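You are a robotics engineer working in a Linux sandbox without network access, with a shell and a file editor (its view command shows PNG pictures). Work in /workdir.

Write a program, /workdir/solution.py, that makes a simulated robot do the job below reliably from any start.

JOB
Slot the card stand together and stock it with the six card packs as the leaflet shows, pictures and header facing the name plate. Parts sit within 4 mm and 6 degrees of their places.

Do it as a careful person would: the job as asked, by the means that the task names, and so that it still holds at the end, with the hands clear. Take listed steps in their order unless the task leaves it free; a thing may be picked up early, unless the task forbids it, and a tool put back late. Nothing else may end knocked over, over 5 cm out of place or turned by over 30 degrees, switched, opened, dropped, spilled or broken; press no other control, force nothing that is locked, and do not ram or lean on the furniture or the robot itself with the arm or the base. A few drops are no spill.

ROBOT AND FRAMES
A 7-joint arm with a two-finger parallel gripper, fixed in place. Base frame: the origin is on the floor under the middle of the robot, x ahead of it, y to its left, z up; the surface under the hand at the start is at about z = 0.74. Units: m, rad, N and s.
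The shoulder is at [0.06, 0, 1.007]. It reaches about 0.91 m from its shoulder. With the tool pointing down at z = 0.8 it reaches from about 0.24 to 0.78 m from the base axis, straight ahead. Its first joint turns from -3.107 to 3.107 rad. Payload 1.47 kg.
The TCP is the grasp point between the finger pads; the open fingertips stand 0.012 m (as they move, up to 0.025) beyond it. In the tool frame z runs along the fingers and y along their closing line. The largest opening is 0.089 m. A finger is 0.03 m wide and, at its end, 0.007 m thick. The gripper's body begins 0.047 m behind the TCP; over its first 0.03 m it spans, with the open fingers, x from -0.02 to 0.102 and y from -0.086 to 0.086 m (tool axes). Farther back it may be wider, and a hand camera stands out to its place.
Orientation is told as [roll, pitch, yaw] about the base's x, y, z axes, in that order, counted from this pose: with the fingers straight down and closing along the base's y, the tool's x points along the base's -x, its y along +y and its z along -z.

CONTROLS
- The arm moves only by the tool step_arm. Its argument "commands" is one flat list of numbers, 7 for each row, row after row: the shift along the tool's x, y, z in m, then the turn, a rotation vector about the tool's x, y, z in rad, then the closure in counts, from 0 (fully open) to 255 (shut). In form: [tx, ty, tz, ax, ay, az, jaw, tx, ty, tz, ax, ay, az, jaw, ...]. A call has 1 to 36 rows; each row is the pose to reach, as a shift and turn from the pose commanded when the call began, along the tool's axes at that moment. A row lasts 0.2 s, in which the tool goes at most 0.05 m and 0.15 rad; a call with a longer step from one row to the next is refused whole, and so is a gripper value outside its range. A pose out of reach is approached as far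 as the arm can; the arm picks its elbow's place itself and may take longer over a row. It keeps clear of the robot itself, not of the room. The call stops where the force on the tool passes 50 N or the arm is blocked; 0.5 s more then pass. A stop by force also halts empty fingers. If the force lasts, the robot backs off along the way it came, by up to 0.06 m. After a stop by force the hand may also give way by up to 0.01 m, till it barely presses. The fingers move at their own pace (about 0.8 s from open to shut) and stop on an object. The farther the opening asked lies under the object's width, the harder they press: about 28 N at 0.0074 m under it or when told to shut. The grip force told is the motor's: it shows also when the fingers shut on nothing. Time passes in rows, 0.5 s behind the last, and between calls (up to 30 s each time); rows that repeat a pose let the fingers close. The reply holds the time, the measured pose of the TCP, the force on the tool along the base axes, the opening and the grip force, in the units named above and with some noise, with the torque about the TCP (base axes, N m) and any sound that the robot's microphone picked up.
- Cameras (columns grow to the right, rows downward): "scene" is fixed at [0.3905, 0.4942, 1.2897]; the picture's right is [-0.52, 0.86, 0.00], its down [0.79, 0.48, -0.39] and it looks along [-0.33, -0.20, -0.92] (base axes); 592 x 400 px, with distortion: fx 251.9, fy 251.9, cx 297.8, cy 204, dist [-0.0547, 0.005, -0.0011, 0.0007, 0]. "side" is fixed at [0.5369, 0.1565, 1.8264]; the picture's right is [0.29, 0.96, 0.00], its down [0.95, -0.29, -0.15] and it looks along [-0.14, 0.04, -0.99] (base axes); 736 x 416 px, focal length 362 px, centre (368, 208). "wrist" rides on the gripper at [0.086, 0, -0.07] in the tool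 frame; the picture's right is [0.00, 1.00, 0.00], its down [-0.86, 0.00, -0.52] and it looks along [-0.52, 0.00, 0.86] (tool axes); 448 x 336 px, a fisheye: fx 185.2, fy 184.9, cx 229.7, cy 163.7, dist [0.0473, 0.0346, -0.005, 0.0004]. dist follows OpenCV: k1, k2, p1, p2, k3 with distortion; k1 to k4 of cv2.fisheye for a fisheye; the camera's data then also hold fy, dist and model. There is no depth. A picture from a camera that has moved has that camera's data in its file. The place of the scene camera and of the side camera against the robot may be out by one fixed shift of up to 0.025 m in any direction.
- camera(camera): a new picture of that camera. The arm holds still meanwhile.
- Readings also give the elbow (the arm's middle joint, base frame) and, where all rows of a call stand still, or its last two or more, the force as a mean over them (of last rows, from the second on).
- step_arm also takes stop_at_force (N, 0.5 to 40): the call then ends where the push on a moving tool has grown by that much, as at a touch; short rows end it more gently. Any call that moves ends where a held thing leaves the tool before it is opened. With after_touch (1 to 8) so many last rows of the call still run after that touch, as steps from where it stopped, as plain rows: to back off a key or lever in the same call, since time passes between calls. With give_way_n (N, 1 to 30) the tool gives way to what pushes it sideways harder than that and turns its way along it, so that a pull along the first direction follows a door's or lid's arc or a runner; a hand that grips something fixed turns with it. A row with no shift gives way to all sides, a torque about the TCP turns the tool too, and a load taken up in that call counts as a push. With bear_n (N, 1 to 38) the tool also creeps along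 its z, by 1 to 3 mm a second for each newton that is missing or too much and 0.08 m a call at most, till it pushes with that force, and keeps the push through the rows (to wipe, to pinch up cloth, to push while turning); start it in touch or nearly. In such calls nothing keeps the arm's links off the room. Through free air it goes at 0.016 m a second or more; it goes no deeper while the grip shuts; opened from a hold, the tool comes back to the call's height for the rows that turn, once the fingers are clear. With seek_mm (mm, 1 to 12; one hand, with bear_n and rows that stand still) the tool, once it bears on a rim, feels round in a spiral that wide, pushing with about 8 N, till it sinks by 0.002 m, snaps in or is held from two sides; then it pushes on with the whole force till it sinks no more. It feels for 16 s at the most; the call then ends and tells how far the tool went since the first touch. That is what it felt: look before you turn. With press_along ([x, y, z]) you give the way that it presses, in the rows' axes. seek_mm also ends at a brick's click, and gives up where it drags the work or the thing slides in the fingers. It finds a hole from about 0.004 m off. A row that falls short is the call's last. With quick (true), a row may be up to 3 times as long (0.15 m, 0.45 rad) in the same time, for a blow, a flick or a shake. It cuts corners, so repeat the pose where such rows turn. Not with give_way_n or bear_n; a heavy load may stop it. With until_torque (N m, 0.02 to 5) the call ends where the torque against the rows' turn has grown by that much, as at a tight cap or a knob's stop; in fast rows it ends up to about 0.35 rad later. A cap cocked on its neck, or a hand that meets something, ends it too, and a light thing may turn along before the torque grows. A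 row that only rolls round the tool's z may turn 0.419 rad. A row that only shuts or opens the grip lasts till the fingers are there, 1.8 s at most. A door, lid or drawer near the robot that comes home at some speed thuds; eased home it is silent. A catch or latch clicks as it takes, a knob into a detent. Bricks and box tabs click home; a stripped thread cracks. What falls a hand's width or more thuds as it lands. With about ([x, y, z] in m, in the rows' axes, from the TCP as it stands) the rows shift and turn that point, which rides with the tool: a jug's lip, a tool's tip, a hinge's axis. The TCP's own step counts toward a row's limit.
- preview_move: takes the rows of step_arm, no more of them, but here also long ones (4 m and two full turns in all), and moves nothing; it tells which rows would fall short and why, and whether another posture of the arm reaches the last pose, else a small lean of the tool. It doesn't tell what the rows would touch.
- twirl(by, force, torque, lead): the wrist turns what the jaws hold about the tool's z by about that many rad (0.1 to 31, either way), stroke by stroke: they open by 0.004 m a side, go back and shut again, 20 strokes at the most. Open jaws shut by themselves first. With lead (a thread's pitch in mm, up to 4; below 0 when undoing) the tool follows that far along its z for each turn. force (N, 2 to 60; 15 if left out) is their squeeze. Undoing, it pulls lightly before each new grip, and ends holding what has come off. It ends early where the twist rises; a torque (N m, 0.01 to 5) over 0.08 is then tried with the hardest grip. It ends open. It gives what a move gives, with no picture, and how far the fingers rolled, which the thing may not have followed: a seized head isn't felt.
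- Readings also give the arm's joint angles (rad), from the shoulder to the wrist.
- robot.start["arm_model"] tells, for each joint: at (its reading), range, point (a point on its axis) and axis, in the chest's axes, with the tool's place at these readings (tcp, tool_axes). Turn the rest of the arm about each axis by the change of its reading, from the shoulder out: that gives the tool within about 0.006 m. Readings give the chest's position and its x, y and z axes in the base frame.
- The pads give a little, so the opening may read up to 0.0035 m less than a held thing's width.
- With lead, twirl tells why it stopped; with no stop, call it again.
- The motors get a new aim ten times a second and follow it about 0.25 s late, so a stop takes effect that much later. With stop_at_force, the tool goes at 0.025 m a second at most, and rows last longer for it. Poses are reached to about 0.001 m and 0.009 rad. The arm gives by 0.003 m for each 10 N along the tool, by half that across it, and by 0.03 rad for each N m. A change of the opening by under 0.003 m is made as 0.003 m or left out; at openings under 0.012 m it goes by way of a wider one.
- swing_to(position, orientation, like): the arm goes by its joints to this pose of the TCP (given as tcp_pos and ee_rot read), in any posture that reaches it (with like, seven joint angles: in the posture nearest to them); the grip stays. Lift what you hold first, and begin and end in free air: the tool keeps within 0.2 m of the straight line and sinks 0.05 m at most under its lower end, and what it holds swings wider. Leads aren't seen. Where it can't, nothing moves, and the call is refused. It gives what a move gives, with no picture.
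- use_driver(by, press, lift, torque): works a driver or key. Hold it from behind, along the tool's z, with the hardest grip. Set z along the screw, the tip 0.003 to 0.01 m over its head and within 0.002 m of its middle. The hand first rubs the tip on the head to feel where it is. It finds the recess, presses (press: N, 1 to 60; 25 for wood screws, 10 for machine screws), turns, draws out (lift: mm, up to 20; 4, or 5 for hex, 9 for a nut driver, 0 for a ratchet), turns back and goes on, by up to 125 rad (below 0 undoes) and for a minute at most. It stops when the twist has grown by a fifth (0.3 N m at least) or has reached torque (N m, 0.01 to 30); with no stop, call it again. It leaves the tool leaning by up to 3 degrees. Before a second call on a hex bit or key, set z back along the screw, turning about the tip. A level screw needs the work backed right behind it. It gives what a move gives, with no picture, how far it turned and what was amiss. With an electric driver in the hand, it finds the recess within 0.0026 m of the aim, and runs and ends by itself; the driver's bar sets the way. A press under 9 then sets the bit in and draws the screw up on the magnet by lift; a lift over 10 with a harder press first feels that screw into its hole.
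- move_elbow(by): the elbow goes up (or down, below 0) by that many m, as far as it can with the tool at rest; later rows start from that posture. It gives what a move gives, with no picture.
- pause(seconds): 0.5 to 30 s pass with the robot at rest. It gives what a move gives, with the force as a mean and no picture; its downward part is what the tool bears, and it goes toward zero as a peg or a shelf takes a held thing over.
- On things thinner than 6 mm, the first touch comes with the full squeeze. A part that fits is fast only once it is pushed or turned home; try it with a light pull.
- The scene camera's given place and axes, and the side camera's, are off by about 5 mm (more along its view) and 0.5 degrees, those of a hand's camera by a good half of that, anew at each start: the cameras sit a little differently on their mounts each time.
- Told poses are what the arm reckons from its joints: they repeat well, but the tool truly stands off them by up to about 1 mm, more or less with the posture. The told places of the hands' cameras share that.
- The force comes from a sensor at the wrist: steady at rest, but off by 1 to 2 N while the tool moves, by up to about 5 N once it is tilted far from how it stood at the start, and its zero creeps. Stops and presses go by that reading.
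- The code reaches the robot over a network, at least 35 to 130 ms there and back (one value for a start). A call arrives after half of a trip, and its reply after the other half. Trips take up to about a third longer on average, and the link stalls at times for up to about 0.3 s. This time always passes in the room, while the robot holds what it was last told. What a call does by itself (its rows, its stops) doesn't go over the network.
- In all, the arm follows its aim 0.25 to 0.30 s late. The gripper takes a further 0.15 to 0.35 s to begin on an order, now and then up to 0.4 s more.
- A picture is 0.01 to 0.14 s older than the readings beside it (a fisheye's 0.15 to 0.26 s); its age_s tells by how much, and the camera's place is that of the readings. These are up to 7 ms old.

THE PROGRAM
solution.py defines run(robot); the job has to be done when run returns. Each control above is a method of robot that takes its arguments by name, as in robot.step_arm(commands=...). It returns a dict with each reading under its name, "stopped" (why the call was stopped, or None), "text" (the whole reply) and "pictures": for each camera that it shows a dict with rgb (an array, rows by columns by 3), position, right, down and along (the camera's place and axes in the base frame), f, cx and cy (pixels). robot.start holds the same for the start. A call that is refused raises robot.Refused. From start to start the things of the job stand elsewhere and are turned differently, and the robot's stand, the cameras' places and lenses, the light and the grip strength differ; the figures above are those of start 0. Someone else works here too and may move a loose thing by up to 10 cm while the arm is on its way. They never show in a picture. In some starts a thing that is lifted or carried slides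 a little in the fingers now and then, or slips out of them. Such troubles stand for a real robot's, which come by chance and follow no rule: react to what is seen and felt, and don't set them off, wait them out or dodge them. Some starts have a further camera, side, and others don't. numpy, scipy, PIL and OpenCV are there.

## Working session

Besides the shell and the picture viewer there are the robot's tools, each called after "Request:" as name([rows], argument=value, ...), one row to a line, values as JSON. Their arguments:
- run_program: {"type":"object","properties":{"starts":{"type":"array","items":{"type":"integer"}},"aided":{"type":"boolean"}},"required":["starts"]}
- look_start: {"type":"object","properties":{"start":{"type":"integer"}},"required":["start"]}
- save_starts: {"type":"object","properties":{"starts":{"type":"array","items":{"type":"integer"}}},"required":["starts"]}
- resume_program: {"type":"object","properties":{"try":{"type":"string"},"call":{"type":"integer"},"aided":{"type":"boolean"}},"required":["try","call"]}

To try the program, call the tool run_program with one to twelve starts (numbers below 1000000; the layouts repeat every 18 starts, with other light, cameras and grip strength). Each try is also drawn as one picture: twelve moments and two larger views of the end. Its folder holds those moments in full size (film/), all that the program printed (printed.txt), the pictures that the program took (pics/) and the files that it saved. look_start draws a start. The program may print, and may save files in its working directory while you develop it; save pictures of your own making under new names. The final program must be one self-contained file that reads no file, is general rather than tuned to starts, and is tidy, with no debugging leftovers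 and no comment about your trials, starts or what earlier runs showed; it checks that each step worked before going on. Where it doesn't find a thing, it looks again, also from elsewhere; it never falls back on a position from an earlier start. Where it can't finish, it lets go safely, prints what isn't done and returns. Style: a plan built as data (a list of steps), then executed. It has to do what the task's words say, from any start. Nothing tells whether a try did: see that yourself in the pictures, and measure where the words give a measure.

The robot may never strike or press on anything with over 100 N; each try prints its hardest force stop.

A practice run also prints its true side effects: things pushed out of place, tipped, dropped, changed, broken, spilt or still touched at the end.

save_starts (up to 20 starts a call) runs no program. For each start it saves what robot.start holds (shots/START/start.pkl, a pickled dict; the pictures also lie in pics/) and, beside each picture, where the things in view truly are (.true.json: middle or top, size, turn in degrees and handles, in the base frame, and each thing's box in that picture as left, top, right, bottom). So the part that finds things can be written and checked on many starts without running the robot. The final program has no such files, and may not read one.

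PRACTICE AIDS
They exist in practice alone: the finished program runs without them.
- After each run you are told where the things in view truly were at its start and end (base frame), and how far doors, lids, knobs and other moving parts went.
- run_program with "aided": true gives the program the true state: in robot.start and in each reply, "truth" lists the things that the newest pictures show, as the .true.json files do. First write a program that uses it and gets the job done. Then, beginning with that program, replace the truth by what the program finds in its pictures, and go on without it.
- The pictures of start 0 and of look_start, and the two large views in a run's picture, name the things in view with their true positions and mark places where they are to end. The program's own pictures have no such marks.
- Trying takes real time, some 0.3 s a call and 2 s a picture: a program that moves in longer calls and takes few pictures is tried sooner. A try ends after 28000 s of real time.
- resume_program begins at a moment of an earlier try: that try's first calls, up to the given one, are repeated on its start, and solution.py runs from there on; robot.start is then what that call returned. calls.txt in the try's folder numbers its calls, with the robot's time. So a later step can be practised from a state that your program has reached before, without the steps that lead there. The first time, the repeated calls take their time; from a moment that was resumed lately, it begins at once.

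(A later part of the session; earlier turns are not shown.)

Request:
run_program(starts=[200,201,202,203,204,205,206,207,208,209,210,211], aided=true)

```text
start 200: the program ran to its end; ended at 524 s after 186 calls; force stops 0; side effects: none; picture: runs/064_start200/film.png
truly, at the start (base frame, m): stand plinth middle [0.53, 0.276, 0.755], turned -45.0 degrees; stepped side middle [0.365, 0.464, 0.824], turned -135.0 degrees; stepped side middle [0.409, 0.508, 0.824], turned -135.0 degrees; low rail middle [0.269, 0.368, 0.771], turned -45.0 degrees; tall rail middle [0.301, 0.4, 0.788], turned -45.0 degrees; tall rail middle [0.332, 0.431, 0.788], turned -45.0 degrees; header panel middle [0.445, 0.544, 0.814], turned -45.0 degrees; divided shelf middle [0.764, 0.156, 0.772], turned -45.0 degrees; strawberry card pack middle [0.758, -0.031, 0.784], turned 110.0 degrees; strawberry card pack middle [0.731, -0.146, 0.75], turned -157.0 degrees; divided shelf middle [0.802, 0.035, 0.772], turned 145.0 degrees; sunflower card pack middle [0.887, 0.194, 0.784], turned -26.0 degrees; sunflower card pack middle [0.632, -0.038, 0.784], turned -79.0 degrees; divided shelf middle [0.629, 0.375, 0.772], turned -45.0 degrees; rose card pack middle [0.672, 0.148, 0.784], turned -42.0 degrees; rose card pack middle [0.692, 0.035, 0.784], turned 120.0 degrees
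truly, at the end (base frame, m): stand plinth middle [0.53, 0.276, 0.755], turned -45.0 degrees; stepped side middle [0.473, 0.333, 0.825], turned -45.0 degrees; stepped side middle [0.588, 0.218, 0.825], turned -45.0 degrees; low rail middle [0.493, 0.238, 0.786], turned -45.0 degrees; tall rail middle [0.518, 0.263, 0.803], turned -45.0 degrees; tall rail middle [0.466, 0.484, 0.786], turned -44.0 degrees; header panel middle [0.449, 0.548, 0.814], turned -45.0 degrees; divided shelf middle [0.764, 0.156, 0.772], turned -45.0 degrees; strawberry card pack middle [0.758, -0.031, 0.784], turned 110.0 degrees; strawberry card pack middle [0.731, -0.146, 0.75], turned -157.0 degrees; divided shelf middle [0.802, 0.035, 0.772], turned 145.0 degrees; sunflower card pack middle [0.601, 0.107, 0.784], turned 75.0 degrees; sunflower card pack middle [0.632, -0.038, 0.784], turned -79.0 degrees; divided shelf middle [0.629, 0.375, 0.772], turned -45.0 degrees; rose card pack middle [0.672, 0.148, 0.784], turned -42.0 degrees; rose card pack middle [0.692, 0.035, 0.784], turned 120.0 degrees
Stopped at: install tall rail, because no tall rail can be taken.
Not in place: tall rail, header, shelf, shelf, shelf, rose pack, rose pack, sunflower pack, sunflower pack, strawberry pack, strawberry pack
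move sunflower pack aside w20 lean 45>45; t255 #33 TROUBLE the part slipped out of the fingers tall rail z1.014; lose tall rail; lose tall rail; t272 #36 TROUBLE no tall rail can be taken None z0.990; t316 #39 TROUBLE no tall rail can be taken None z0.977; t359 #42 TROUBLE no tall rail can be taken None z0.977; t394 #45 TROUBLE no tall rail can be taken None z0.978; t429 #48 TROUBLE no tall rail can be taken None z0.978; t465 #51 TROUBLE no tall rail can be taken None z0.978 | worst 0.7

start 201: the program ran to its end; ended at 1210 s after 570 calls; force stops 0; side effects: none; picture: runs/064_start201/film.png
truly, at the start (base frame, m): stand plinth middle [0.46, 0.205, 0.755], turned -45.0 degrees; stepped side middle [0.295, 0.393, 0.824], turned -135.0 degrees; stepped side middle [0.338, 0.437, 0.824], turned -135.0 degrees; low rail middle [0.198, 0.297, 0.771], turned -45.0 degrees; tall rail middle [0.23, 0.329, 0.788], turned -45.0 degrees; tall rail middle [0.262, 0.361, 0.788], turned -45.0 degrees; header panel middle [0.375, 0.474, 0.814], turned -45.0 degrees; divided shelf middle [0.693, 0.085, 0.772], turned -45.0 degrees; strawberry card pack middle [0.555, 0.032, 0.784], turned -42.0 degrees; strawberry card pack middle [0.631, 0.012, 0.784], turned -53.0 degrees; divided shelf middle [0.803, 0.147, 0.772], turned -142.0 degrees; sunflower card pack middle [0.783, -0.002, 0.784], turned 73.0 degrees; sunflower card pack middle [0.681, -0.029, 0.784], turned -131.0 degrees; divided shelf middle [0.62, 0.226, 0.772], turned 136.0 degrees; rose card pack middle [0.485, -0.048, 0.784], turned -49.0 degrees; rose card pack middle [0.718, -0.082, 0.784], turned -145.0 degrees
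truly, at the end (base frame, m): stand plinth middle [0.462, 0.209, 0.755], turned -45.0 degrees; stepped side middle [0.405, 0.267, 0.825], turned -45.0 degrees; stepped side middle [0.519, 0.151, 0.825], turned -45.0 degrees; low rail middle [0.425, 0.172, 0.786], turned 135.0 degrees; tall rail middle [0.45, 0.197, 0.803], turned 135.0 degrees; tall rail middle [0.475, 0.221, 0.837], turned 135.0 degrees; header panel middle [0.499, 0.246, 0.897], turned -45.0 degrees; divided shelf middle [0.487, 0.234, 0.864], turned -45.0 degrees; strawberry card pack middle [0.407, 0.215, 0.813], turned -45.0 degrees; strawberry card pack middle [0.467, 0.154, 0.813], turned -45.0 degrees; divided shelf middle [0.438, 0.185, 0.796], turned -45.0 degrees; sunflower card pack middle [0.432, 0.238, 0.847], turned -45.0 degrees; sunflower card pack middle [0.492, 0.177, 0.847], turned -46.0 degrees; divided shelf middle [0.462, 0.21, 0.83], turned -45.0 degrees; rose card pack middle [0.457, 0.263, 0.881], turned -45.0 degrees; rose card pack middle [0.517, 0.203, 0.881], turned -46.0 degrees
The stand is built and stocked.
move shelf aside w29 lean 15>15; t413 #51 TROUBLE the part slipped out of the fingers shelf z0.832; lose shelf; swung shelf 0.1 7.0 -3.5 10.4 -2.2 -0.1; t549 #73 TROUBLE the shelf does not go in shelf z0.911; t695 #91 TROUBLE the part slipped out of the fingers rose pack z1.082; lose rose pack; read turned rose pack; move rose pack aside w76 lean 0>0; move rose pack aside w76 lean 28>62; t895 #110 TROUBLE the part slipped out of the fingers sunflower pack z1.069; lose sunflower pack; t976 #121 TROUBLE the part slipped out of the fingers sunflower pack z1.081; lose sunflower pack; t1019 #126 TROUBLE the part slipped out of the fingers sunflower pack z1.083; lose sunflower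 pack; read turned sunflower pack; move sunflower pack aside w20 lean 25>65 | worst 1.4

start 202: the program ran to its end; ended at 622 s after 329 calls; force stops 0; side effects: none; picture: runs/064_start202/film.png
truly, at the start (base frame, m): stand plinth middle [0.495, 0.265, 0.755], turned 56.0 degrees; stepped side middle [0.368, 0.431, 0.824], turned -135.0 degrees; stepped side middle [0.412, 0.475, 0.824], turned -135.0 degrees; low rail middle [0.272, 0.335, 0.771], turned -45.0 degrees; tall rail middle [0.304, 0.366, 0.788], turned -45.0 degrees; tall rail middle [0.336, 0.398, 0.788], turned -45.0 degrees; header panel middle [0.448, 0.512, 0.814], turned -45.0 degrees; divided shelf middle [0.768, 0.124, 0.772], turned -45.0 degrees; strawberry card pack middle [0.63, 0.07, 0.784], turned -42.0 degrees; strawberry card pack middle [0.632, -0.038, 0.784], turned -115.0 degrees; divided shelf middle [0.881, 0.161, 0.772], turned 17.0 degrees; sunflower card pack middle [0.757, 0.035, 0.784], turned -42.0 degrees; sunflower card pack middle [0.757, -0.036, 0.784], turned 126.0 degrees; divided shelf middle [0.679, 0.247, 0.772], turned 44.0 degrees; rose card pack middle [0.676, 0.116, 0.784], turned -42.0 degrees; rose card pack middle [0.722, -0.096, 0.784], turned -129.0 degrees
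truly, at the end (base frame, m): stand plinth middle [0.495, 0.265, 0.755], turned 56.0 degrees; stepped side middle [0.449, 0.199, 0.825], turned 55.0 degrees; stepped side middle [0.541, 0.332, 0.825], turned 55.0 degrees; low rail middle [0.538, 0.235, 0.786], turned 56.0 degrees; tall rail middle [0.509, 0.256, 0.803], turned 56.0 degrees; tall rail middle [0.48, 0.276, 0.837], turned -124.0 degrees; header panel middle [0.452, 0.296, 0.897], turned 56.0 degrees; divided shelf middle [0.524, 0.246, 0.796], turned 55.0 degrees; strawberry card pack middle [0.549, 0.281, 0.813], turned 56.0 degrees; strawberry card pack middle [0.498, 0.21, 0.813], turned 55.0 degrees; divided shelf middle [0.466, 0.286, 0.864], turned -125.0 degrees; sunflower card pack middle [0.47, 0.229, 0.847], turned 56.0 degrees; sunflower card pack middle [0.519, 0.3, 0.847], turned 56.0 degrees; divided shelf middle [0.494, 0.266, 0.83], turned -124.0 degrees; rose card pack middle [0.441, 0.25, 0.881], turned 55.0 degrees; rose card pack middle [0.491, 0.321, 0.881], turned 56.0 degrees
The stand is built and stocked.
move shelf aside w29 lean 35>35; centred strawberry pack | worst 1.9

start 203: the program ran to its end; ended at 684 s after 350 calls; force stops 0; side effects: none; picture: runs/064_start203/film.png
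truly, at the start (base frame, m): stand plinth middle [0.395, 0.319, 0.755], turned -155.0 degrees; stepped side middle [0.259, 0.5, 0.824], turned -135.0 degrees; stepped side middle [0.303, 0.543, 0.824], turned -135.0 degrees; low rail middle [0.163, 0.403, 0.771], turned -45.0 degrees; tall rail middle [0.194, 0.435, 0.788], turned -45.0 degrees; tall rail middle [0.226, 0.467, 0.788], turned -45.0 degrees; header panel middle [0.339, 0.58, 0.814], turned -45.0 degrees; divided shelf middle [0.63, 0.2, 0.772], turned 146.0 degrees; strawberry card pack middle [0.52, 0.138, 0.784], turned -42.0 degrees; strawberry card pack middle [0.615, -0.035, 0.784], turned 113.0 degrees; divided shelf middle [0.704, 0.237, 0.772], turned -45.0 degrees; sunflower card pack middle [0.789, 0.26, 0.784], turned -92.0 degrees; sunflower card pack middle [0.474, 0.092, 0.784], turned -49.0 degrees; divided shelf middle [0.523, 0.41, 0.772], turned -45.0 degrees; rose card pack middle [0.566, 0.184, 0.784], turned -42.0 degrees; rose card pack middle [0.73, 0.078, 0.784], turned -153.0 degrees
truly, at the end (base frame, m): stand plinth middle [0.395, 0.319, 0.755], turned -155.0 degrees; stepped side middle [0.469, 0.353, 0.825], turned -155.0 degrees; stepped side middle [0.322, 0.285, 0.825], turned -155.0 degrees; low rail middle [0.374, 0.366, 0.786], turned 25.0 degrees; tall rail middle [0.388, 0.334, 0.803], turned -155.0 degrees; tall rail middle [0.403, 0.302, 0.837], turned 25.0 degrees; header panel middle [0.418, 0.271, 0.897], turned -155.0 degrees; divided shelf middle [0.41, 0.286, 0.864], turned -155.0 degrees; strawberry card pack middle [0.421, 0.369, 0.813], turned -155.0 degrees; strawberry card pack middle [0.342, 0.332, 0.813], turned -155.0 degrees; divided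 shelf middle [0.395, 0.317, 0.83], turned -155.0 degrees; sunflower card pack middle [0.356, 0.301, 0.847], turned -155.0 degrees; sunflower card pack middle [0.435, 0.337, 0.847], turned -155.0 degrees; divided shelf middle [0.381, 0.35, 0.796], turned 25.0 degrees; rose card pack middle [0.449, 0.304, 0.881], turned -155.0 degrees; rose card pack middle [0.371, 0.269, 0.881], turned -155.0 degrees
The stand is built and stocked.
review right side redo []; centred strawberry pack | worst 2.1

start 204: the program ran to its end; ended at 776 s after 397 calls; force stops 0; side effects: none; picture: runs/064_start204/film.png
truly, at the start (base frame, m): stand plinth middle [0.391, 0.175, 0.755], turned 149.0 degrees; stepped side middle [0.287, 0.416, 0.824], turned -135.0 degrees; stepped side middle [0.331, 0.46, 0.824], turned -135.0 degrees; low rail middle [0.191, 0.32, 0.771], turned -45.0 degrees; tall rail middle [0.222, 0.351, 0.788], turned -45.0 degrees; tall rail middle [0.254, 0.383, 0.788], turned -45.0 degrees; header panel middle [0.368, 0.496, 0.814], turned -45.0 degrees; divided shelf middle [0.685, 0.107, 0.772], turned -45.0 degrees; strawberry card pack middle [0.604, 0.064, 0.784], turned -114.0 degrees; strawberry card pack middle [0.598, -0.092, 0.784], turned 120.0 degrees; divided shelf middle [0.731, 0.153, 0.772], turned -45.0 degrees; sunflower card pack middle [0.747, -0.021, 0.784], turned 48.0 degrees; sunflower card pack middle [0.674, 0.001, 0.784], turned 131.0 degrees; divided shelf middle [0.551, 0.326, 0.772], turned -45.0 degrees; rose card pack middle [0.798, 0.154, 0.784], turned 126.0 degrees; rose card pack middle [0.542, 0.0, 0.784], turned -63.0 degrees
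truly, at the end (base frame, m): stand plinth middle [0.391, 0.175, 0.755], turned 149.0 degrees; stepped side middle [0.461, 0.134, 0.825], turned 149.0 degrees; stepped side middle [0.322, 0.216, 0.825], turned 149.0 degrees; low rail middle [0.418, 0.22, 0.786], turned -31.0 degrees; tall rail middle [0.4, 0.19, 0.803], turned 149.0 degrees; tall rail middle [0.382, 0.16, 0.837], turned 149.0 degrees; header panel middle [0.364, 0.13, 0.897], turned 149.0 degrees; divided shelf middle [0.373, 0.145, 0.864], turned 150.0 degrees; strawberry card pack middle [0.371, 0.227, 0.813], turned 149.0 degrees; strawberry card pack middle [0.446, 0.183, 0.813], turned 150.0 degrees; divided shelf middle [0.391, 0.175, 0.83], turned 149.0 degrees; sunflower card pack middle [0.428, 0.154, 0.847], turned 149.0 degrees; sunflower card pack middle [0.355, 0.197, 0.847], turned 149.0 degrees; divided shelf middle [0.409, 0.205, 0.796], turned -30.0 degrees; rose card pack middle [0.336, 0.167, 0.881], turned 149.0 degrees; rose card pack middle [0.41, 0.124, 0.881], turned 150.0 degrees
The stand is built and stocked.
review left side redo []; review right side redo []; review tall rail redo []; move rose pack aside w76 lean 15>15 | worst 1.8

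start 205: the program ran to its end; ended at 714 s after 350 calls; force stops 0; side effects: none; picture: runs/064_start205/film.png
truly, at the start (base frame, m): stand plinth middle [0.486, 0.253, 0.755], turned -41.0 degrees; stepped side middle [0.39, 0.484, 0.824], turned -137.0 degrees; stepped side middle [0.435, 0.527, 0.824], turned -137.0 degrees; low rail middle [0.291, 0.39, 0.771], turned -47.0 degrees; tall rail middle [0.323, 0.421, 0.788], turned -47.0 degrees; tall rail middle [0.356, 0.452, 0.788], turned -47.0 degrees; header panel middle [0.472, 0.562, 0.814], turned -47.0 degrees; divided shelf middle [0.78, 0.165, 0.772], turned -47.0 degrees; strawberry card pack middle [0.863, 0.063, 0.784], turned 7.0 degrees; strawberry card pack middle [0.634, 0.015, 0.784], turned -52.0 degrees; divided shelf middle [0.91, 0.187, 0.772], turned -93.0 degrees; sunflower card pack middle [0.696, 0.067, 0.784], turned 43.0 degrees; sunflower card pack middle [0.676, 0.145, 0.784], turned -143.0 degrees; divided shelf middle [0.604, 0.38, 0.772], turned 91.0 degrees; rose card pack middle [0.685, -0.096, 0.784], turned 124.0 degrees; rose card pack middle [0.741, -0.053, 0.784], turned 55.0 degrees
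truly, at the end (base frame, m): stand plinth middle [0.486, 0.253, 0.755], turned -41.0 degrees; stepped side middle [0.426, 0.307, 0.825], turned -41.0 degrees; stepped side middle [0.547, 0.199, 0.825], turned -41.0 degrees; low rail middle [0.451, 0.214, 0.786], turned -42.0 degrees; tall rail middle [0.475, 0.24, 0.803], turned 139.0 degrees; tall rail middle [0.498, 0.266, 0.837], turned -41.0 degrees; header panel middle [0.521, 0.293, 0.897], turned -41.0 degrees; divided shelf middle [0.464, 0.227, 0.796], turned -41.0 degrees; strawberry card pack middle [0.495, 0.197, 0.813], turned -42.0 degrees; strawberry card pack middle [0.43, 0.255, 0.813], turned -41.0 degrees; divided shelf middle [0.51, 0.28, 0.864], turned -41.0 degrees; sunflower card pack middle [0.454, 0.281, 0.847], turned -41.0 degrees; sunflower card pack middle [0.518, 0.224, 0.847], turned -42.0 degrees; divided shelf middle [0.487, 0.253, 0.83], turned -41.0 degrees; rose card pack middle [0.478, 0.307, 0.881], turned -41.0 degrees; rose card pack middle [0.542, 0.25, 0.881], turned -41.0 degrees
The stand is built and stocked.
move shelf aside w4 lean 45>45; centred strawberry pack; move strawberry pack aside w20 lean 25>25 | worst 2.0

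start 206: the program ran to its end; ended at 990 s after 468 calls; force stops 0; side effects: none; picture: runs/064_start206/film.png
truly, at the start (base frame, m): stand plinth middle [0.448, 0.146, 0.755], turned 78.0 degrees; stepped side middle [0.33, 0.358, 0.824], turned -135.0 degrees; stepped side middle [0.374, 0.402, 0.824], turned -135.0 degrees; low rail middle [0.233, 0.262, 0.771], turned -45.0 degrees; tall rail middle [0.265, 0.293, 0.788], turned -45.0 degrees; tall rail middle [0.297, 0.325, 0.788], turned -45.0 degrees; header panel middle [0.41, 0.438, 0.814], turned -45.0 degrees; divided shelf middle [0.728, 0.049, 0.772], turned -45.0 degrees; strawberry card pack middle [0.804, -0.071, 0.784], turned 41.0 degrees; strawberry card pack middle [0.766, -0.183, 0.753], turned 75.0 degrees; divided shelf middle [0.861, 0.091, 0.772], turned -148.0 degrees; sunflower card pack middle [0.718, -0.039, 0.784], turned -42.0 degrees; sunflower card pack middle [0.577, -0.03, 0.784], turned 32.0 degrees; divided shelf middle [0.594, 0.269, 0.772], turned -45.0 degrees; rose card pack middle [0.636, 0.042, 0.784], turned -42.0 degrees; rose card pack middle [0.653, -0.088, 0.784], turned 95.0 degrees
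truly, at the end (base frame, m): stand plinth middle [0.448, 0.146, 0.755], turned 78.0 degrees; stepped side middle [0.431, 0.067, 0.825], turned 78.0 degrees; stepped side middle [0.465, 0.225, 0.825], turned 78.0 degrees; low rail middle [0.499, 0.135, 0.786], turned -102.0 degrees; tall rail middle [0.465, 0.142, 0.803], turned -102.0 degrees; tall rail middle [0.431, 0.15, 0.837], turned 78.0 degrees; header panel middle [0.397, 0.157, 0.897], turned 78.0 degrees; divided shelf middle [0.413, 0.154, 0.864], turned 78.0 degrees; strawberry card pack middle [0.491, 0.18, 0.813], turned 77.0 degrees; strawberry card pack middle [0.473, 0.096, 0.813], turned 77.0 degrees; divided shelf middle [0.482, 0.138, 0.796], turned 78.0 degrees; sunflower card pack middle [0.457, 0.187, 0.847], turned 78.0 degrees; sunflower card pack middle [0.438, 0.103, 0.847], turned 78.0 degrees; divided shelf middle [0.447, 0.146, 0.83], turned 78.0 degrees; rose card pack middle [0.404, 0.111, 0.881], turned 78.0 degrees; rose card pack middle [0.423, 0.195, 0.881], turned 78.0 degrees
The stand is built and stocked.
review left side redo []; move shelf aside w29 lean 35>35; t485 #66 TROUBLE the part slipped out of the fingers rose pack z1.081; lose rose pack; move rose pack aside w76 lean 8>35; read turned rose pack; move rose pack aside w20 lean 25>65; move rose pack aside w20 lean 35>55; move strawberry pack aside w76 lean 52>35; read turned strawberry pack; move strawberry pack aside w20 lean 35>55; move strawberry pack aside w20 lean 35>55 | worst 1.9

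start 207: the program ran to its end; ended at 649 s after 342 calls; force stops 0; side effects: none; picture: runs/064_start207/film.png
truly, at the start (base frame, m): stand plinth middle [0.486, 0.257, 0.755], turned 54.0 degrees; stepped side middle [0.307, 0.453, 0.824], turned -131.0 degrees; stepped side middle [0.348, 0.5, 0.824], turned -131.0 degrees; low rail middle [0.218, 0.35, 0.771], turned -41.0 degrees; tall rail middle [0.248, 0.384, 0.788], turned -41.0 degrees; tall rail middle [0.277, 0.418, 0.788], turned -41.0 degrees; header panel middle [0.382, 0.539, 0.814], turned -41.0 degrees; divided shelf middle [0.727, 0.174, 0.772], turned -41.0 degrees; strawberry card pack middle [0.593, 0.111, 0.784], turned -38.0 degrees; strawberry card pack middle [0.676, 0.002, 0.784], turned 20.0 degrees; divided shelf middle [0.84, 0.242, 0.772], turned 23.0 degrees; sunflower card pack middle [0.723, 0.085, 0.784], turned -38.0 degrees; sunflower card pack middle [0.555, 0.049, 0.784], turned 62.0 degrees; divided shelf middle [0.565, 0.404, 0.772], turned -47.0 degrees; rose card pack middle [0.584, -0.031, 0.784], turned -49.0 degrees; rose card pack middle [0.771, 0.024, 0.784], turned -135.0 degrees
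truly, at the end (base frame, m): stand plinth middle [0.486, 0.257, 0.755], turned 54.0 degrees; stepped side middle [0.438, 0.192, 0.825], turned 54.0 degrees; stepped side middle [0.534, 0.323, 0.825], turned 54.0 degrees; low rail middle [0.528, 0.226, 0.786], turned -126.0 degrees; tall rail middle [0.499, 0.247, 0.803], turned -126.0 degrees; tall rail middle [0.471, 0.268, 0.837], turned -126.0 degrees; header panel middle [0.443, 0.289, 0.897], turned 54.0 degrees; divided shelf middle [0.457, 0.279, 0.864], turned 54.0 degrees; strawberry card pack middle [0.488, 0.202, 0.813], turned 54.0 degrees; strawberry card pack middle [0.54, 0.272, 0.813], turned 54.0 degrees; divided shelf middle [0.486, 0.259, 0.83], turned 54.0 degrees; sunflower card pack middle [0.461, 0.224, 0.847], turned 53.0 degrees; sunflower card pack middle [0.512, 0.292, 0.847], turned 53.0 degrees; divided shelf middle [0.513, 0.238, 0.796], turned -126.0 degrees; rose card pack middle [0.432, 0.243, 0.881], turned 53.0 degrees; rose card pack middle [0.483, 0.314, 0.881], turned 54.0 degrees
The stand is built and stocked.
move shelf aside w29 lean 25>25; review left side redo ['left side'] | worst 2.1

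start 208: the program ran to its end; ended at 722 s after 353 calls; force stops 0; side effects: none; picture: runs/064_start208/film.png
truly, at the start (base frame, m): stand plinth middle [0.437, 0.243, 0.755], turned -129.0 degrees; stepped side middle [0.324, 0.421, 0.824], turned -134.0 degrees; stepped side middle [0.367, 0.465, 0.824], turned -134.0 degrees; low rail middle [0.229, 0.323, 0.771], turned -44.0 degrees; tall rail middle [0.26, 0.355, 0.788], turned -44.0 degrees; tall rail middle [0.292, 0.387, 0.788], turned -44.0 degrees; header panel middle [0.403, 0.502, 0.814], turned -44.0 degrees; divided shelf middle [0.727, 0.118, 0.772], turned -44.0 degrees; strawberry card pack middle [0.598, 0.054, 0.784], turned -74.0 degrees; strawberry card pack middle [0.699, -0.126, 0.783], turned 102.0 degrees; divided shelf middle [0.869, 0.179, 0.772], turned 75.0 degrees; sunflower card pack middle [0.737, 0.026, 0.784], turned -55.0 degrees; sunflower card pack middle [0.531, -0.017, 0.784], turned -27.0 degrees; divided shelf middle [0.59, 0.335, 0.772], turned -44.0 degrees; rose card pack middle [0.635, 0.109, 0.784], turned -41.0 degrees; rose card pack middle [0.714, -0.042, 0.784], turned 102.0 degrees
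truly, at the end (base frame, m): stand plinth middle [0.438, 0.243, 0.755], turned -129.0 degrees; stepped side middle [0.489, 0.306, 0.825], turned -130.0 degrees; stepped side middle [0.386, 0.181, 0.825], turned -129.0 degrees; low rail middle [0.397, 0.277, 0.786], turned -129.0 degrees; tall rail middle [0.424, 0.254, 0.803], turned -129.0 degrees; tall rail middle [0.451, 0.232, 0.837], turned -129.0 degrees; header panel middle [0.478, 0.21, 0.897], turned -129.0 degrees; divided shelf middle [0.465, 0.221, 0.864], turned -129.0 degrees; strawberry card pack middle [0.385, 0.233, 0.813], turned -129.0 degrees; strawberry card pack middle [0.439, 0.299, 0.813], turned -129.0 degrees; divided shelf middle [0.438, 0.242, 0.83], turned 51.0 degrees; sunflower card pack middle [0.41, 0.21, 0.847], turned -129.0 degrees; sunflower card pack middle [0.465, 0.277, 0.847], turned -129.0 degrees; divided shelf middle [0.411, 0.265, 0.796], turned 51.0 degrees; rose card pack middle [0.491, 0.254, 0.881], turned -129.0 degrees; rose card pack middle [0.437, 0.187, 0.881], turned -129.0 degrees
The stand is built and stocked.
move shelf aside w4 lean 35>35; lose shelf; t333 #45 TROUBLE the shelf is not where it was None z0.855 | worst 2.0

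start 209: the program ran to its end; ended at 667 s after 323 calls; force stops 0; side effects: none; picture: runs/064_start209/film.png
truly, at the start (base frame, m): stand plinth middle [0.493, 0.207, 0.755], turned -138.0 degrees; stepped side middle [0.371, 0.399, 0.824], turned -134.0 degrees; stepped side middle [0.414, 0.443, 0.824], turned -134.0 degrees; low rail middle [0.276, 0.301, 0.771], turned -44.0 degrees; tall rail middle [0.307, 0.333, 0.788], turned -44.0 degrees; tall rail middle [0.339, 0.365, 0.788], turned -44.0 degrees; header panel middle [0.45, 0.48, 0.814], turned -44.0 degrees; divided shelf middle [0.797, 0.093, 0.772], turned 125.0 degrees; strawberry card pack middle [0.636, 0.04, 0.784], turned -41.0 degrees; strawberry card pack middle [0.634, -0.113, 0.784], turned -38.0 degrees; divided shelf middle [0.801, 0.178, 0.772], turned 140.0 degrees; sunflower card pack middle [0.771, 0.023, 0.784], turned -41.0 degrees; sunflower card pack middle [0.591, -0.006, 0.784], turned -48.0 degrees; divided shelf middle [0.663, 0.293, 0.772], turned 132.0 degrees; rose card pack middle [0.699, 0.075, 0.784], turned -112.0 degrees; rose card pack middle [0.813, -0.064, 0.784], turned -65.0 degrees
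truly, at the end (base frame, m): stand plinth middle [0.493, 0.207, 0.755], turned -138.0 degrees; stepped side middle [0.554, 0.26, 0.825], turned -138.0 degrees; stepped side middle [0.433, 0.153, 0.825], turned -138.0 degrees; low rail middle [0.458, 0.246, 0.786], turned -138.0 degrees; tall rail middle [0.481, 0.219, 0.803], turned 42.0 degrees; tall rail middle [0.505, 0.193, 0.837], turned -138.0 degrees; header panel middle [0.528, 0.167, 0.897], turned -138.0 degrees; divided shelf middle [0.516, 0.181, 0.864], turned 42.0 degrees; strawberry card pack middle [0.503, 0.262, 0.813], turned -138.0 degrees; strawberry card pack middle [0.438, 0.205, 0.813], turned -138.0 degrees; divided shelf middle [0.494, 0.207, 0.83], turned 42.0 degrees; sunflower card pack middle [0.461, 0.178, 0.847], turned -138.0 degrees; sunflower card pack middle [0.526, 0.236, 0.847], turned -138.0 degrees; divided shelf middle [0.471, 0.232, 0.796], turned -138.0 degrees; rose card pack middle [0.485, 0.152, 0.881], turned -138.0 degrees; rose card pack middle [0.549, 0.209, 0.881], turned -138.0 degrees
The stand is built and stocked.
 | worst 1.8

start 210: the program ran to its end; ended at 663 s after 341 calls; force stops 0; side effects: none; picture: runs/064_start210/film.png
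truly, at the start (base frame, m): stand plinth middle [0.371, 0.22, 0.755], turned 84.0 degrees; stepped side middle [0.231, 0.446, 0.824], turned -135.0 degrees; stepped side middle [0.275, 0.489, 0.824], turned -135.0 degrees; low rail middle [0.134, 0.349, 0.771], turned -45.0 degrees; tall rail middle [0.166, 0.381, 0.788], turned -45.0 degrees; tall rail middle [0.198, 0.413, 0.788], turned -45.0 degrees; header panel middle [0.312, 0.526, 0.814], turned -45.0 degrees; divided shelf middle [0.628, 0.136, 0.772], turned -45.0 degrees; strawberry card pack middle [0.49, 0.083, 0.784], turned -42.0 degrees; strawberry card pack middle [0.534, -0.075, 0.784], turned -149.0 degrees; divided shelf middle [0.717, 0.053, 0.772], turned 47.0 degrees; sunflower card pack middle [0.769, 0.197, 0.784], turned -129.0 degrees; sunflower card pack middle [0.606, 0.06, 0.784], turned -64.0 degrees; divided shelf middle [0.495, 0.355, 0.772], turned -45.0 degrees; rose card pack middle [0.636, 0.215, 0.784], turned 142.0 degrees; rose card pack middle [0.699, 0.137, 0.784], turned -28.0 degrees
truly, at the end (base frame, m): stand plinth middle [0.372, 0.22, 0.755], turned 84.0 degrees; stepped side middle [0.363, 0.14, 0.825], turned 84.0 degrees; stepped side middle [0.38, 0.301, 0.825], turned 84.0 degrees; low rail middle [0.423, 0.215, 0.786], turned 84.0 degrees; tall rail middle [0.388, 0.218, 0.803], turned 84.0 degrees; tall rail middle [0.354, 0.222, 0.837], turned 84.0 degrees; header panel middle [0.319, 0.226, 0.897], turned 84.0 degrees; divided shelf middle [0.336, 0.223, 0.864], turned 84.0 degrees; strawberry card pack middle [0.403, 0.173, 0.813], turned 84.0 degrees; strawberry card pack middle [0.41, 0.259, 0.813], turned 84.0 degrees; divided shelf middle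 [0.37, 0.221, 0.83], turned -96.0 degrees; sunflower card pack middle [0.376, 0.263, 0.847], turned 84.0 degrees; sunflower card pack middle [0.367, 0.177, 0.847], turned 84.0 degrees; divided shelf middle [0.405, 0.217, 0.796], turned -96.0 degrees; rose card pack middle [0.332, 0.181, 0.881], turned 84.0 degrees; rose card pack middle [0.341, 0.267, 0.881], turned 84.0 degrees
The stand is built and stocked.
review left side redo []; review tall rail redo []; review header redo []; centred strawberry pack | worst 1.6

start 211: the program ran to its end; ended at 755 s after 400 calls; force stops 0; side effects: none; picture: runs/064_start211/film.png
truly, at the start (base frame, m): stand plinth middle [0.464, 0.346, 0.755], turned 153.0 degrees; stepped side middle [0.301, 0.538, 0.824], turned -132.0 degrees; stepped side middle [0.342, 0.584, 0.824], turned -132.0 degrees; low rail middle [0.209, 0.437, 0.771], turned -42.0 degrees; tall rail middle [0.239, 0.47, 0.788], turned -42.0 degrees; tall rail middle [0.269, 0.504, 0.788], turned -42.0 degrees; header panel middle [0.377, 0.622, 0.814], turned -42.0 degrees; divided shelf middle [0.714, 0.25, 0.772], turned -42.0 degrees; strawberry card pack middle [0.625, 0.194, 0.784], turned -128.0 degrees; strawberry card pack middle [0.554, 0.066, 0.784], turned -50.0 degrees; divided shelf middle [0.758, 0.298, 0.772], turned -42.0 degrees; sunflower card pack middle [0.856, 0.28, 0.784], turned -32.0 degrees; sunflower card pack middle [0.535, 0.142, 0.784], turned -46.0 degrees; divided shelf middle [0.595, 0.446, 0.772], turned 118.0 degrees; rose card pack middle [0.718, 0.168, 0.784], turned -76.0 degrees; rose card pack middle [0.678, 0.014, 0.784], turned -143.0 degrees
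truly, at the end (base frame, m): stand plinth middle [0.464, 0.346, 0.755], turned 153.0 degrees; stepped side middle [0.536, 0.309, 0.825], turned 153.0 degrees; stepped side middle [0.391, 0.382, 0.825], turned 153.0 degrees; low rail middle [0.487, 0.393, 0.786], turned 153.0 degrees; tall rail middle [0.471, 0.361, 0.803], turned -27.0 degrees; tall rail middle [0.456, 0.33, 0.837], turned -27.0 degrees; header panel middle [0.44, 0.299, 0.897], turned 153.0 degrees; divided shelf middle [0.463, 0.345, 0.83], turned 154.0 degrees; strawberry card pack middle [0.441, 0.397, 0.813], turned 154.0 degrees; strawberry card pack middle [0.517, 0.358, 0.813], turned 153.0 degrees; divided shelf middle [0.447, 0.314, 0.864], turned 153.0 degrees; sunflower card pack middle [0.426, 0.366, 0.847], turned 154.0 degrees; sunflower card pack middle [0.503, 0.327, 0.847], turned 153.0 degrees; divided shelf middle [0.479, 0.376, 0.796], turned 154.0 degrees; rose card pack middle [0.409, 0.333, 0.881], turned 153.0 degrees; rose card pack middle [0.486, 0.296, 0.881], turned 153.0 degrees
The stand is built and stocked.
move sunflower pack aside w76 lean 45>45; review left side redo []; review right side redo []; review header redo []; centred strawberry pack; centred strawberry pack | worst 2.3
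```

```bash
cd /workdir && ls && cat build.sh && wc -l src/*.py
```

```text
A3.pkl
R88.npy
above.pkl
base.py
build.sh
data.py
dev.py
e.py
e055.py
e061.py
e1.py
e2.py
e3.py
e4.py
e5.py
e6.py
e7.py
e8.py
e9.py
ed.py
final_v1.py
final_v2.py
final_v3.py
final_v4.py
lib0.py
meas.py
mkresume.py
mount3.pkl
o1.txt
o2.txt
o_after.txt
o_before.txt
pics
runs
s136.pkl
sheet.py
shots
sol.py
solution.py
src
src_bak_ctx10
src_bak_ctx12
src_bak_ctx4
src_bak_ctx5
src_bak_ctx6
src_bak_ctx7
src_bak_ctx7b
src_bak_ctx8
start0
t1.py
t10.py
t100.py
t101.py
t102.py
t103.py
t104.py
t105.py
t106.py
t107.py
t11.py
t12.py
t13.py
t14.py
t15.py
t16.py
t17.py
t18.py
t19.py
t2.py
t20.py
t21.py
t22.py
t23.py
t24.py
t25.py
t26.py
t27.py
t28.py
t29.py
t3.py
t30.py
t31.py
t32.py
t33.py
t34.py
t35.py
t36.py
t37.py
t38.py
t39.py
t4.py
t40.py
t41.py
t42.py
t43.py
t44.py
t45.py
t46.py
t47.py
t48.py
t49.py
t5.py
t50.py
t51.py
t52.py
t53.py
t54.py
t55.py
t56.py
t57.py
t58.py
t59.py
t6.py
t60.py
t61.py
t62.py
t63.py
t64.py
t65.py
t66.py
t67.py
t68.py
t69.py
t7.py
t70.py
t71.py
t72.py
t73.py
t74.py
t75.py
t76.py
t77.py
t78.py
t79.py
t8.py
t80.py
t81.py
t82.py
t83.py
t84.py
t85.py
t86.py
t87.py
t88.py
t89.py
t9.py
t90.py
t91.py
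t92.py
t93.py
t94.py
t95.py
t96.py
t97.py
t98.py
t99.py
v
#!/bin/bash
cd /workdir; cat src/[a-y]_*.py > solution.py; for f in "$@"; do cat src/$f >> solution.py; done; python3 -c "import ast;ast.parse(open('solution.py').read())"
   173 src/a_geometry.py
   146 src/b_parts.py
   218 src/c_camera.py
   419 src/d_finder.py
   159 src/e_room.py
   236 src/f_grips.py
   120 src/g_arm.py
    21 src/h_plan.py
   256 src/i_eyes.py
   395 src/j_worker.py
     5 src/z_aim.py
    43 src/z_collect.py
    86 src/z_dev.py
    24 src/z_drop.py
    24 src/z_drop2.py
    23 src/z_drop3.py
    24 src/z_drop4.py
    19 src/z_resume.py
     2 src/z_short.py
    18 src/z_slide.py
     6 src/z_x.py
  2417 total
```

```bash
cd /workdir && ls runs/064_start200 && tail -40 runs/064_start200/printed.txt; cat t99.py; cat t34.py; cat data.py
```

```text
calls.txt
detail.txt
film
film.png
log.pkl
pics
printed.txt
solution.py
Stopped at: install tall rail, because no tall rail can be taken.
Not in place: tall rail, header, shelf, shelf, shelf, rose pack, rose pack, sunflower pack, sunflower pack, strawberry pack, strawberry pack
move sunflower pack aside w20 lean 45>45; t255 #33 TROUBLE the part slipped out of the fingers tall rail z1.014; lose tall rail; lose tall rail; t272 #36 TROUBLE no tall rail can be taken None z0.990; t316 #39 TROUBLE no tall rail can be taken None z0.977; t359 #42 TROUBLE no tall rail can be taken None z0.977; t394 #45 TROUBLE no tall rail can be taken None z0.978; t429 #48 TROUBLE no tall rail can be taken None z0.978; t465 #51 TROUBLE no tall rail can be taken None z0.978 | worst 0.7
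from t34 import *
from data import log
import sol
def rb(T):
    s=(T[:3,3]-SHOULDER)*(1,1,0); return np.linalg.norm(s)-.35*unit(s)@T[:3,2]
L=log('058_start55'); print([round(l['width'],4) for l in L[33:42]])
def state(l):
    w=Worker.__new__(Worker); st=l.get('after') or l['before']; w.things=[Body(s['name'],getattr(sol,s['shape']),s['pose'].copy()) for s in st]
    w.bench=w.things[0]; w.rack,w.plinth=(next(b for b in w.things if b.name==k) for k in ('rack','plinth')); w.placed={}; w.failed=[]; w.unreached=[]; w.doubted=[]
    for s,b in zip(st,w.things):
        if s['parent']=='rack': b.put(b.pose,w.rack)
    for f in FITTINGS:
        for s,b in zip(st,w.things):
            if s['placed'] and b.name==f.part and w.in_place(f,b,.01,.2): w.placed[f]=b; b.put(b.pose,w.plinth)
    return w
if __name__=='__main__':
    w=state(L[0])
    for hop in range(6):
        m=next(filter(None,w.moves(FITTINGS[4])),None)
        if m is None: print('FAIL'); break
        if m[0].__name__!='push':
            T=m[3].tools[m[2]]; print('take rb',rb(m[1].pose@GRIPS[m[1].shape][0][m[2]]),'goal',to_polar(T),'rb',rb(T),'wrist',np.linalg.norm((arm_links(T)[0][0][:3,3]-SHOULDER)), arm_links(T)[0][0][:3,3]-SHOULDER)
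        out=[]; fin=enact(w,m,out); print(out)
        if fin: break
# planner dry run for dropped parts
from t3 import world
from dev import *
import time
print({k:len(v[0]) for k,v in zip('l r low tall head shelf pack'.split(),GRIPS.values())})
def setup(i,upto):
    w=Worker.__new__(Worker); w.things,_=world(i); w.bench,_,w.rack=w.things[:3]; w.plinth=[b for b in w.things if b.name=='plinth'][0]; w.placed={}; w.failed=[]; w.unreached=[]; w.doubted=[]
    for st in FITTINGS[:upto]:
        b=[b for b in w.things if b.name==st.part and b not in w.placed.values()][0]; b.put(w.place(st),w.plinth); w.placed[st]=b
    return w
def enact(w,m,out):
    f,b,*a=m; L=lambda T:int(lean_of(T)/DEG+.5)
    if f.__name__=='push':
        first,last=a; d=(last-first)[:3,3]; pr=False; b.put(shift(*d-.008*unit(d)*(not pr))@b.pose); out.append(f'PUSH {pr} {d.round(2)} lean {L(first)} at {first[:3,3].round(3)}'); return
    g,goal,fin=a
    out.append(f"{b.name[:3]} w{GRIPS[b.shape][1][g]*1000:.0f} {L(b.pose@GRIPS[b.shape][0][g])}>{L(goal.tools[g])}"+('' if fin else f' to {fmt(inverse(w.bench.pose)@goal.pose)[:2].round()}'))
    b.put(goal.pose,w.plinth if fin else None)
    if fin: w.placed[fin]=b
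    return fin
def solve(w,st):
    out=[]
    for hop in range(10):
        m=next(filter(None,w.moves(st)),None)
        if m is None: return out+['FAIL']
        if enact(w,m,out): return out
    return out+['LOOP']
def gathered(w):
    out=[]
    def advance(*moves):
        for m in filter(None,itertools.chain(*moves)): enact(w,m,out); return True
    w.advance=advance; w.gather(); return out
if __name__=='__main__':
  rng=np.random.default_rng(int(sys.argv[1]))
  for j,k in enumerate(eval(sys.argv[2])):
    i=rng.integers(18); w=setup(i,k); st=FITTINGS[k]; b=[b for b in w.things if b.name==st.part and b not in w.placed.values()][0]
    room=w.room(b)
    for _ in range(1000):
        t=rng.random(); c=t*w.plinth.pose[:3,3]+(1-t)*b.pose[:3,3]+rng.normal(size=3)*.06
        lie=LIES[b.shape][rng.integers(1,3)]
        if b.shape is SHELF and rng.random()<.5: lie=turn(Y,147*DEG)
        T=flat(c[0],c[1],0,rng.random()*7)@lie@shift(*-b.shape.boxes[:,0].mean(0)); T=shift(z=MAT-lowest(T,b.shape.boxes))@T
        if room.gap(shift(z=.003)@T,b.shape.boxes)>.002 and np.abs((inverse(w.bench.pose)@T)[:2,3]/(.39,.28)).max()<.9: break
    if len(sys.argv)>3 and j not in eval(sys.argv[3]): continue
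    b.put(T); t=time.time(); print(i,st.part,fmt(inverse(w.bench.pose)@T)[:3].round(),(lie[2,:3]).round(1),solve(w,st),f'{time.time()-t:.0f}s',flush=True)
from dev import *
import os
def logs():
    out=[]
    for f in sorted(glob.glob('/workdir/runs/0*/log.pkl')):
        n=os.path.basename(os.path.dirname(f))
        if int(n[:3])>=14: out.append(n)
    return out
def log(n): return pickle.load(open(f'/workdir/runs/{n}/log.pkl','rb'))
def survey_of(n):
    L=[l for l in log(n)[:35] if l["tag"]=="survey" and "after" in l]; return L
```

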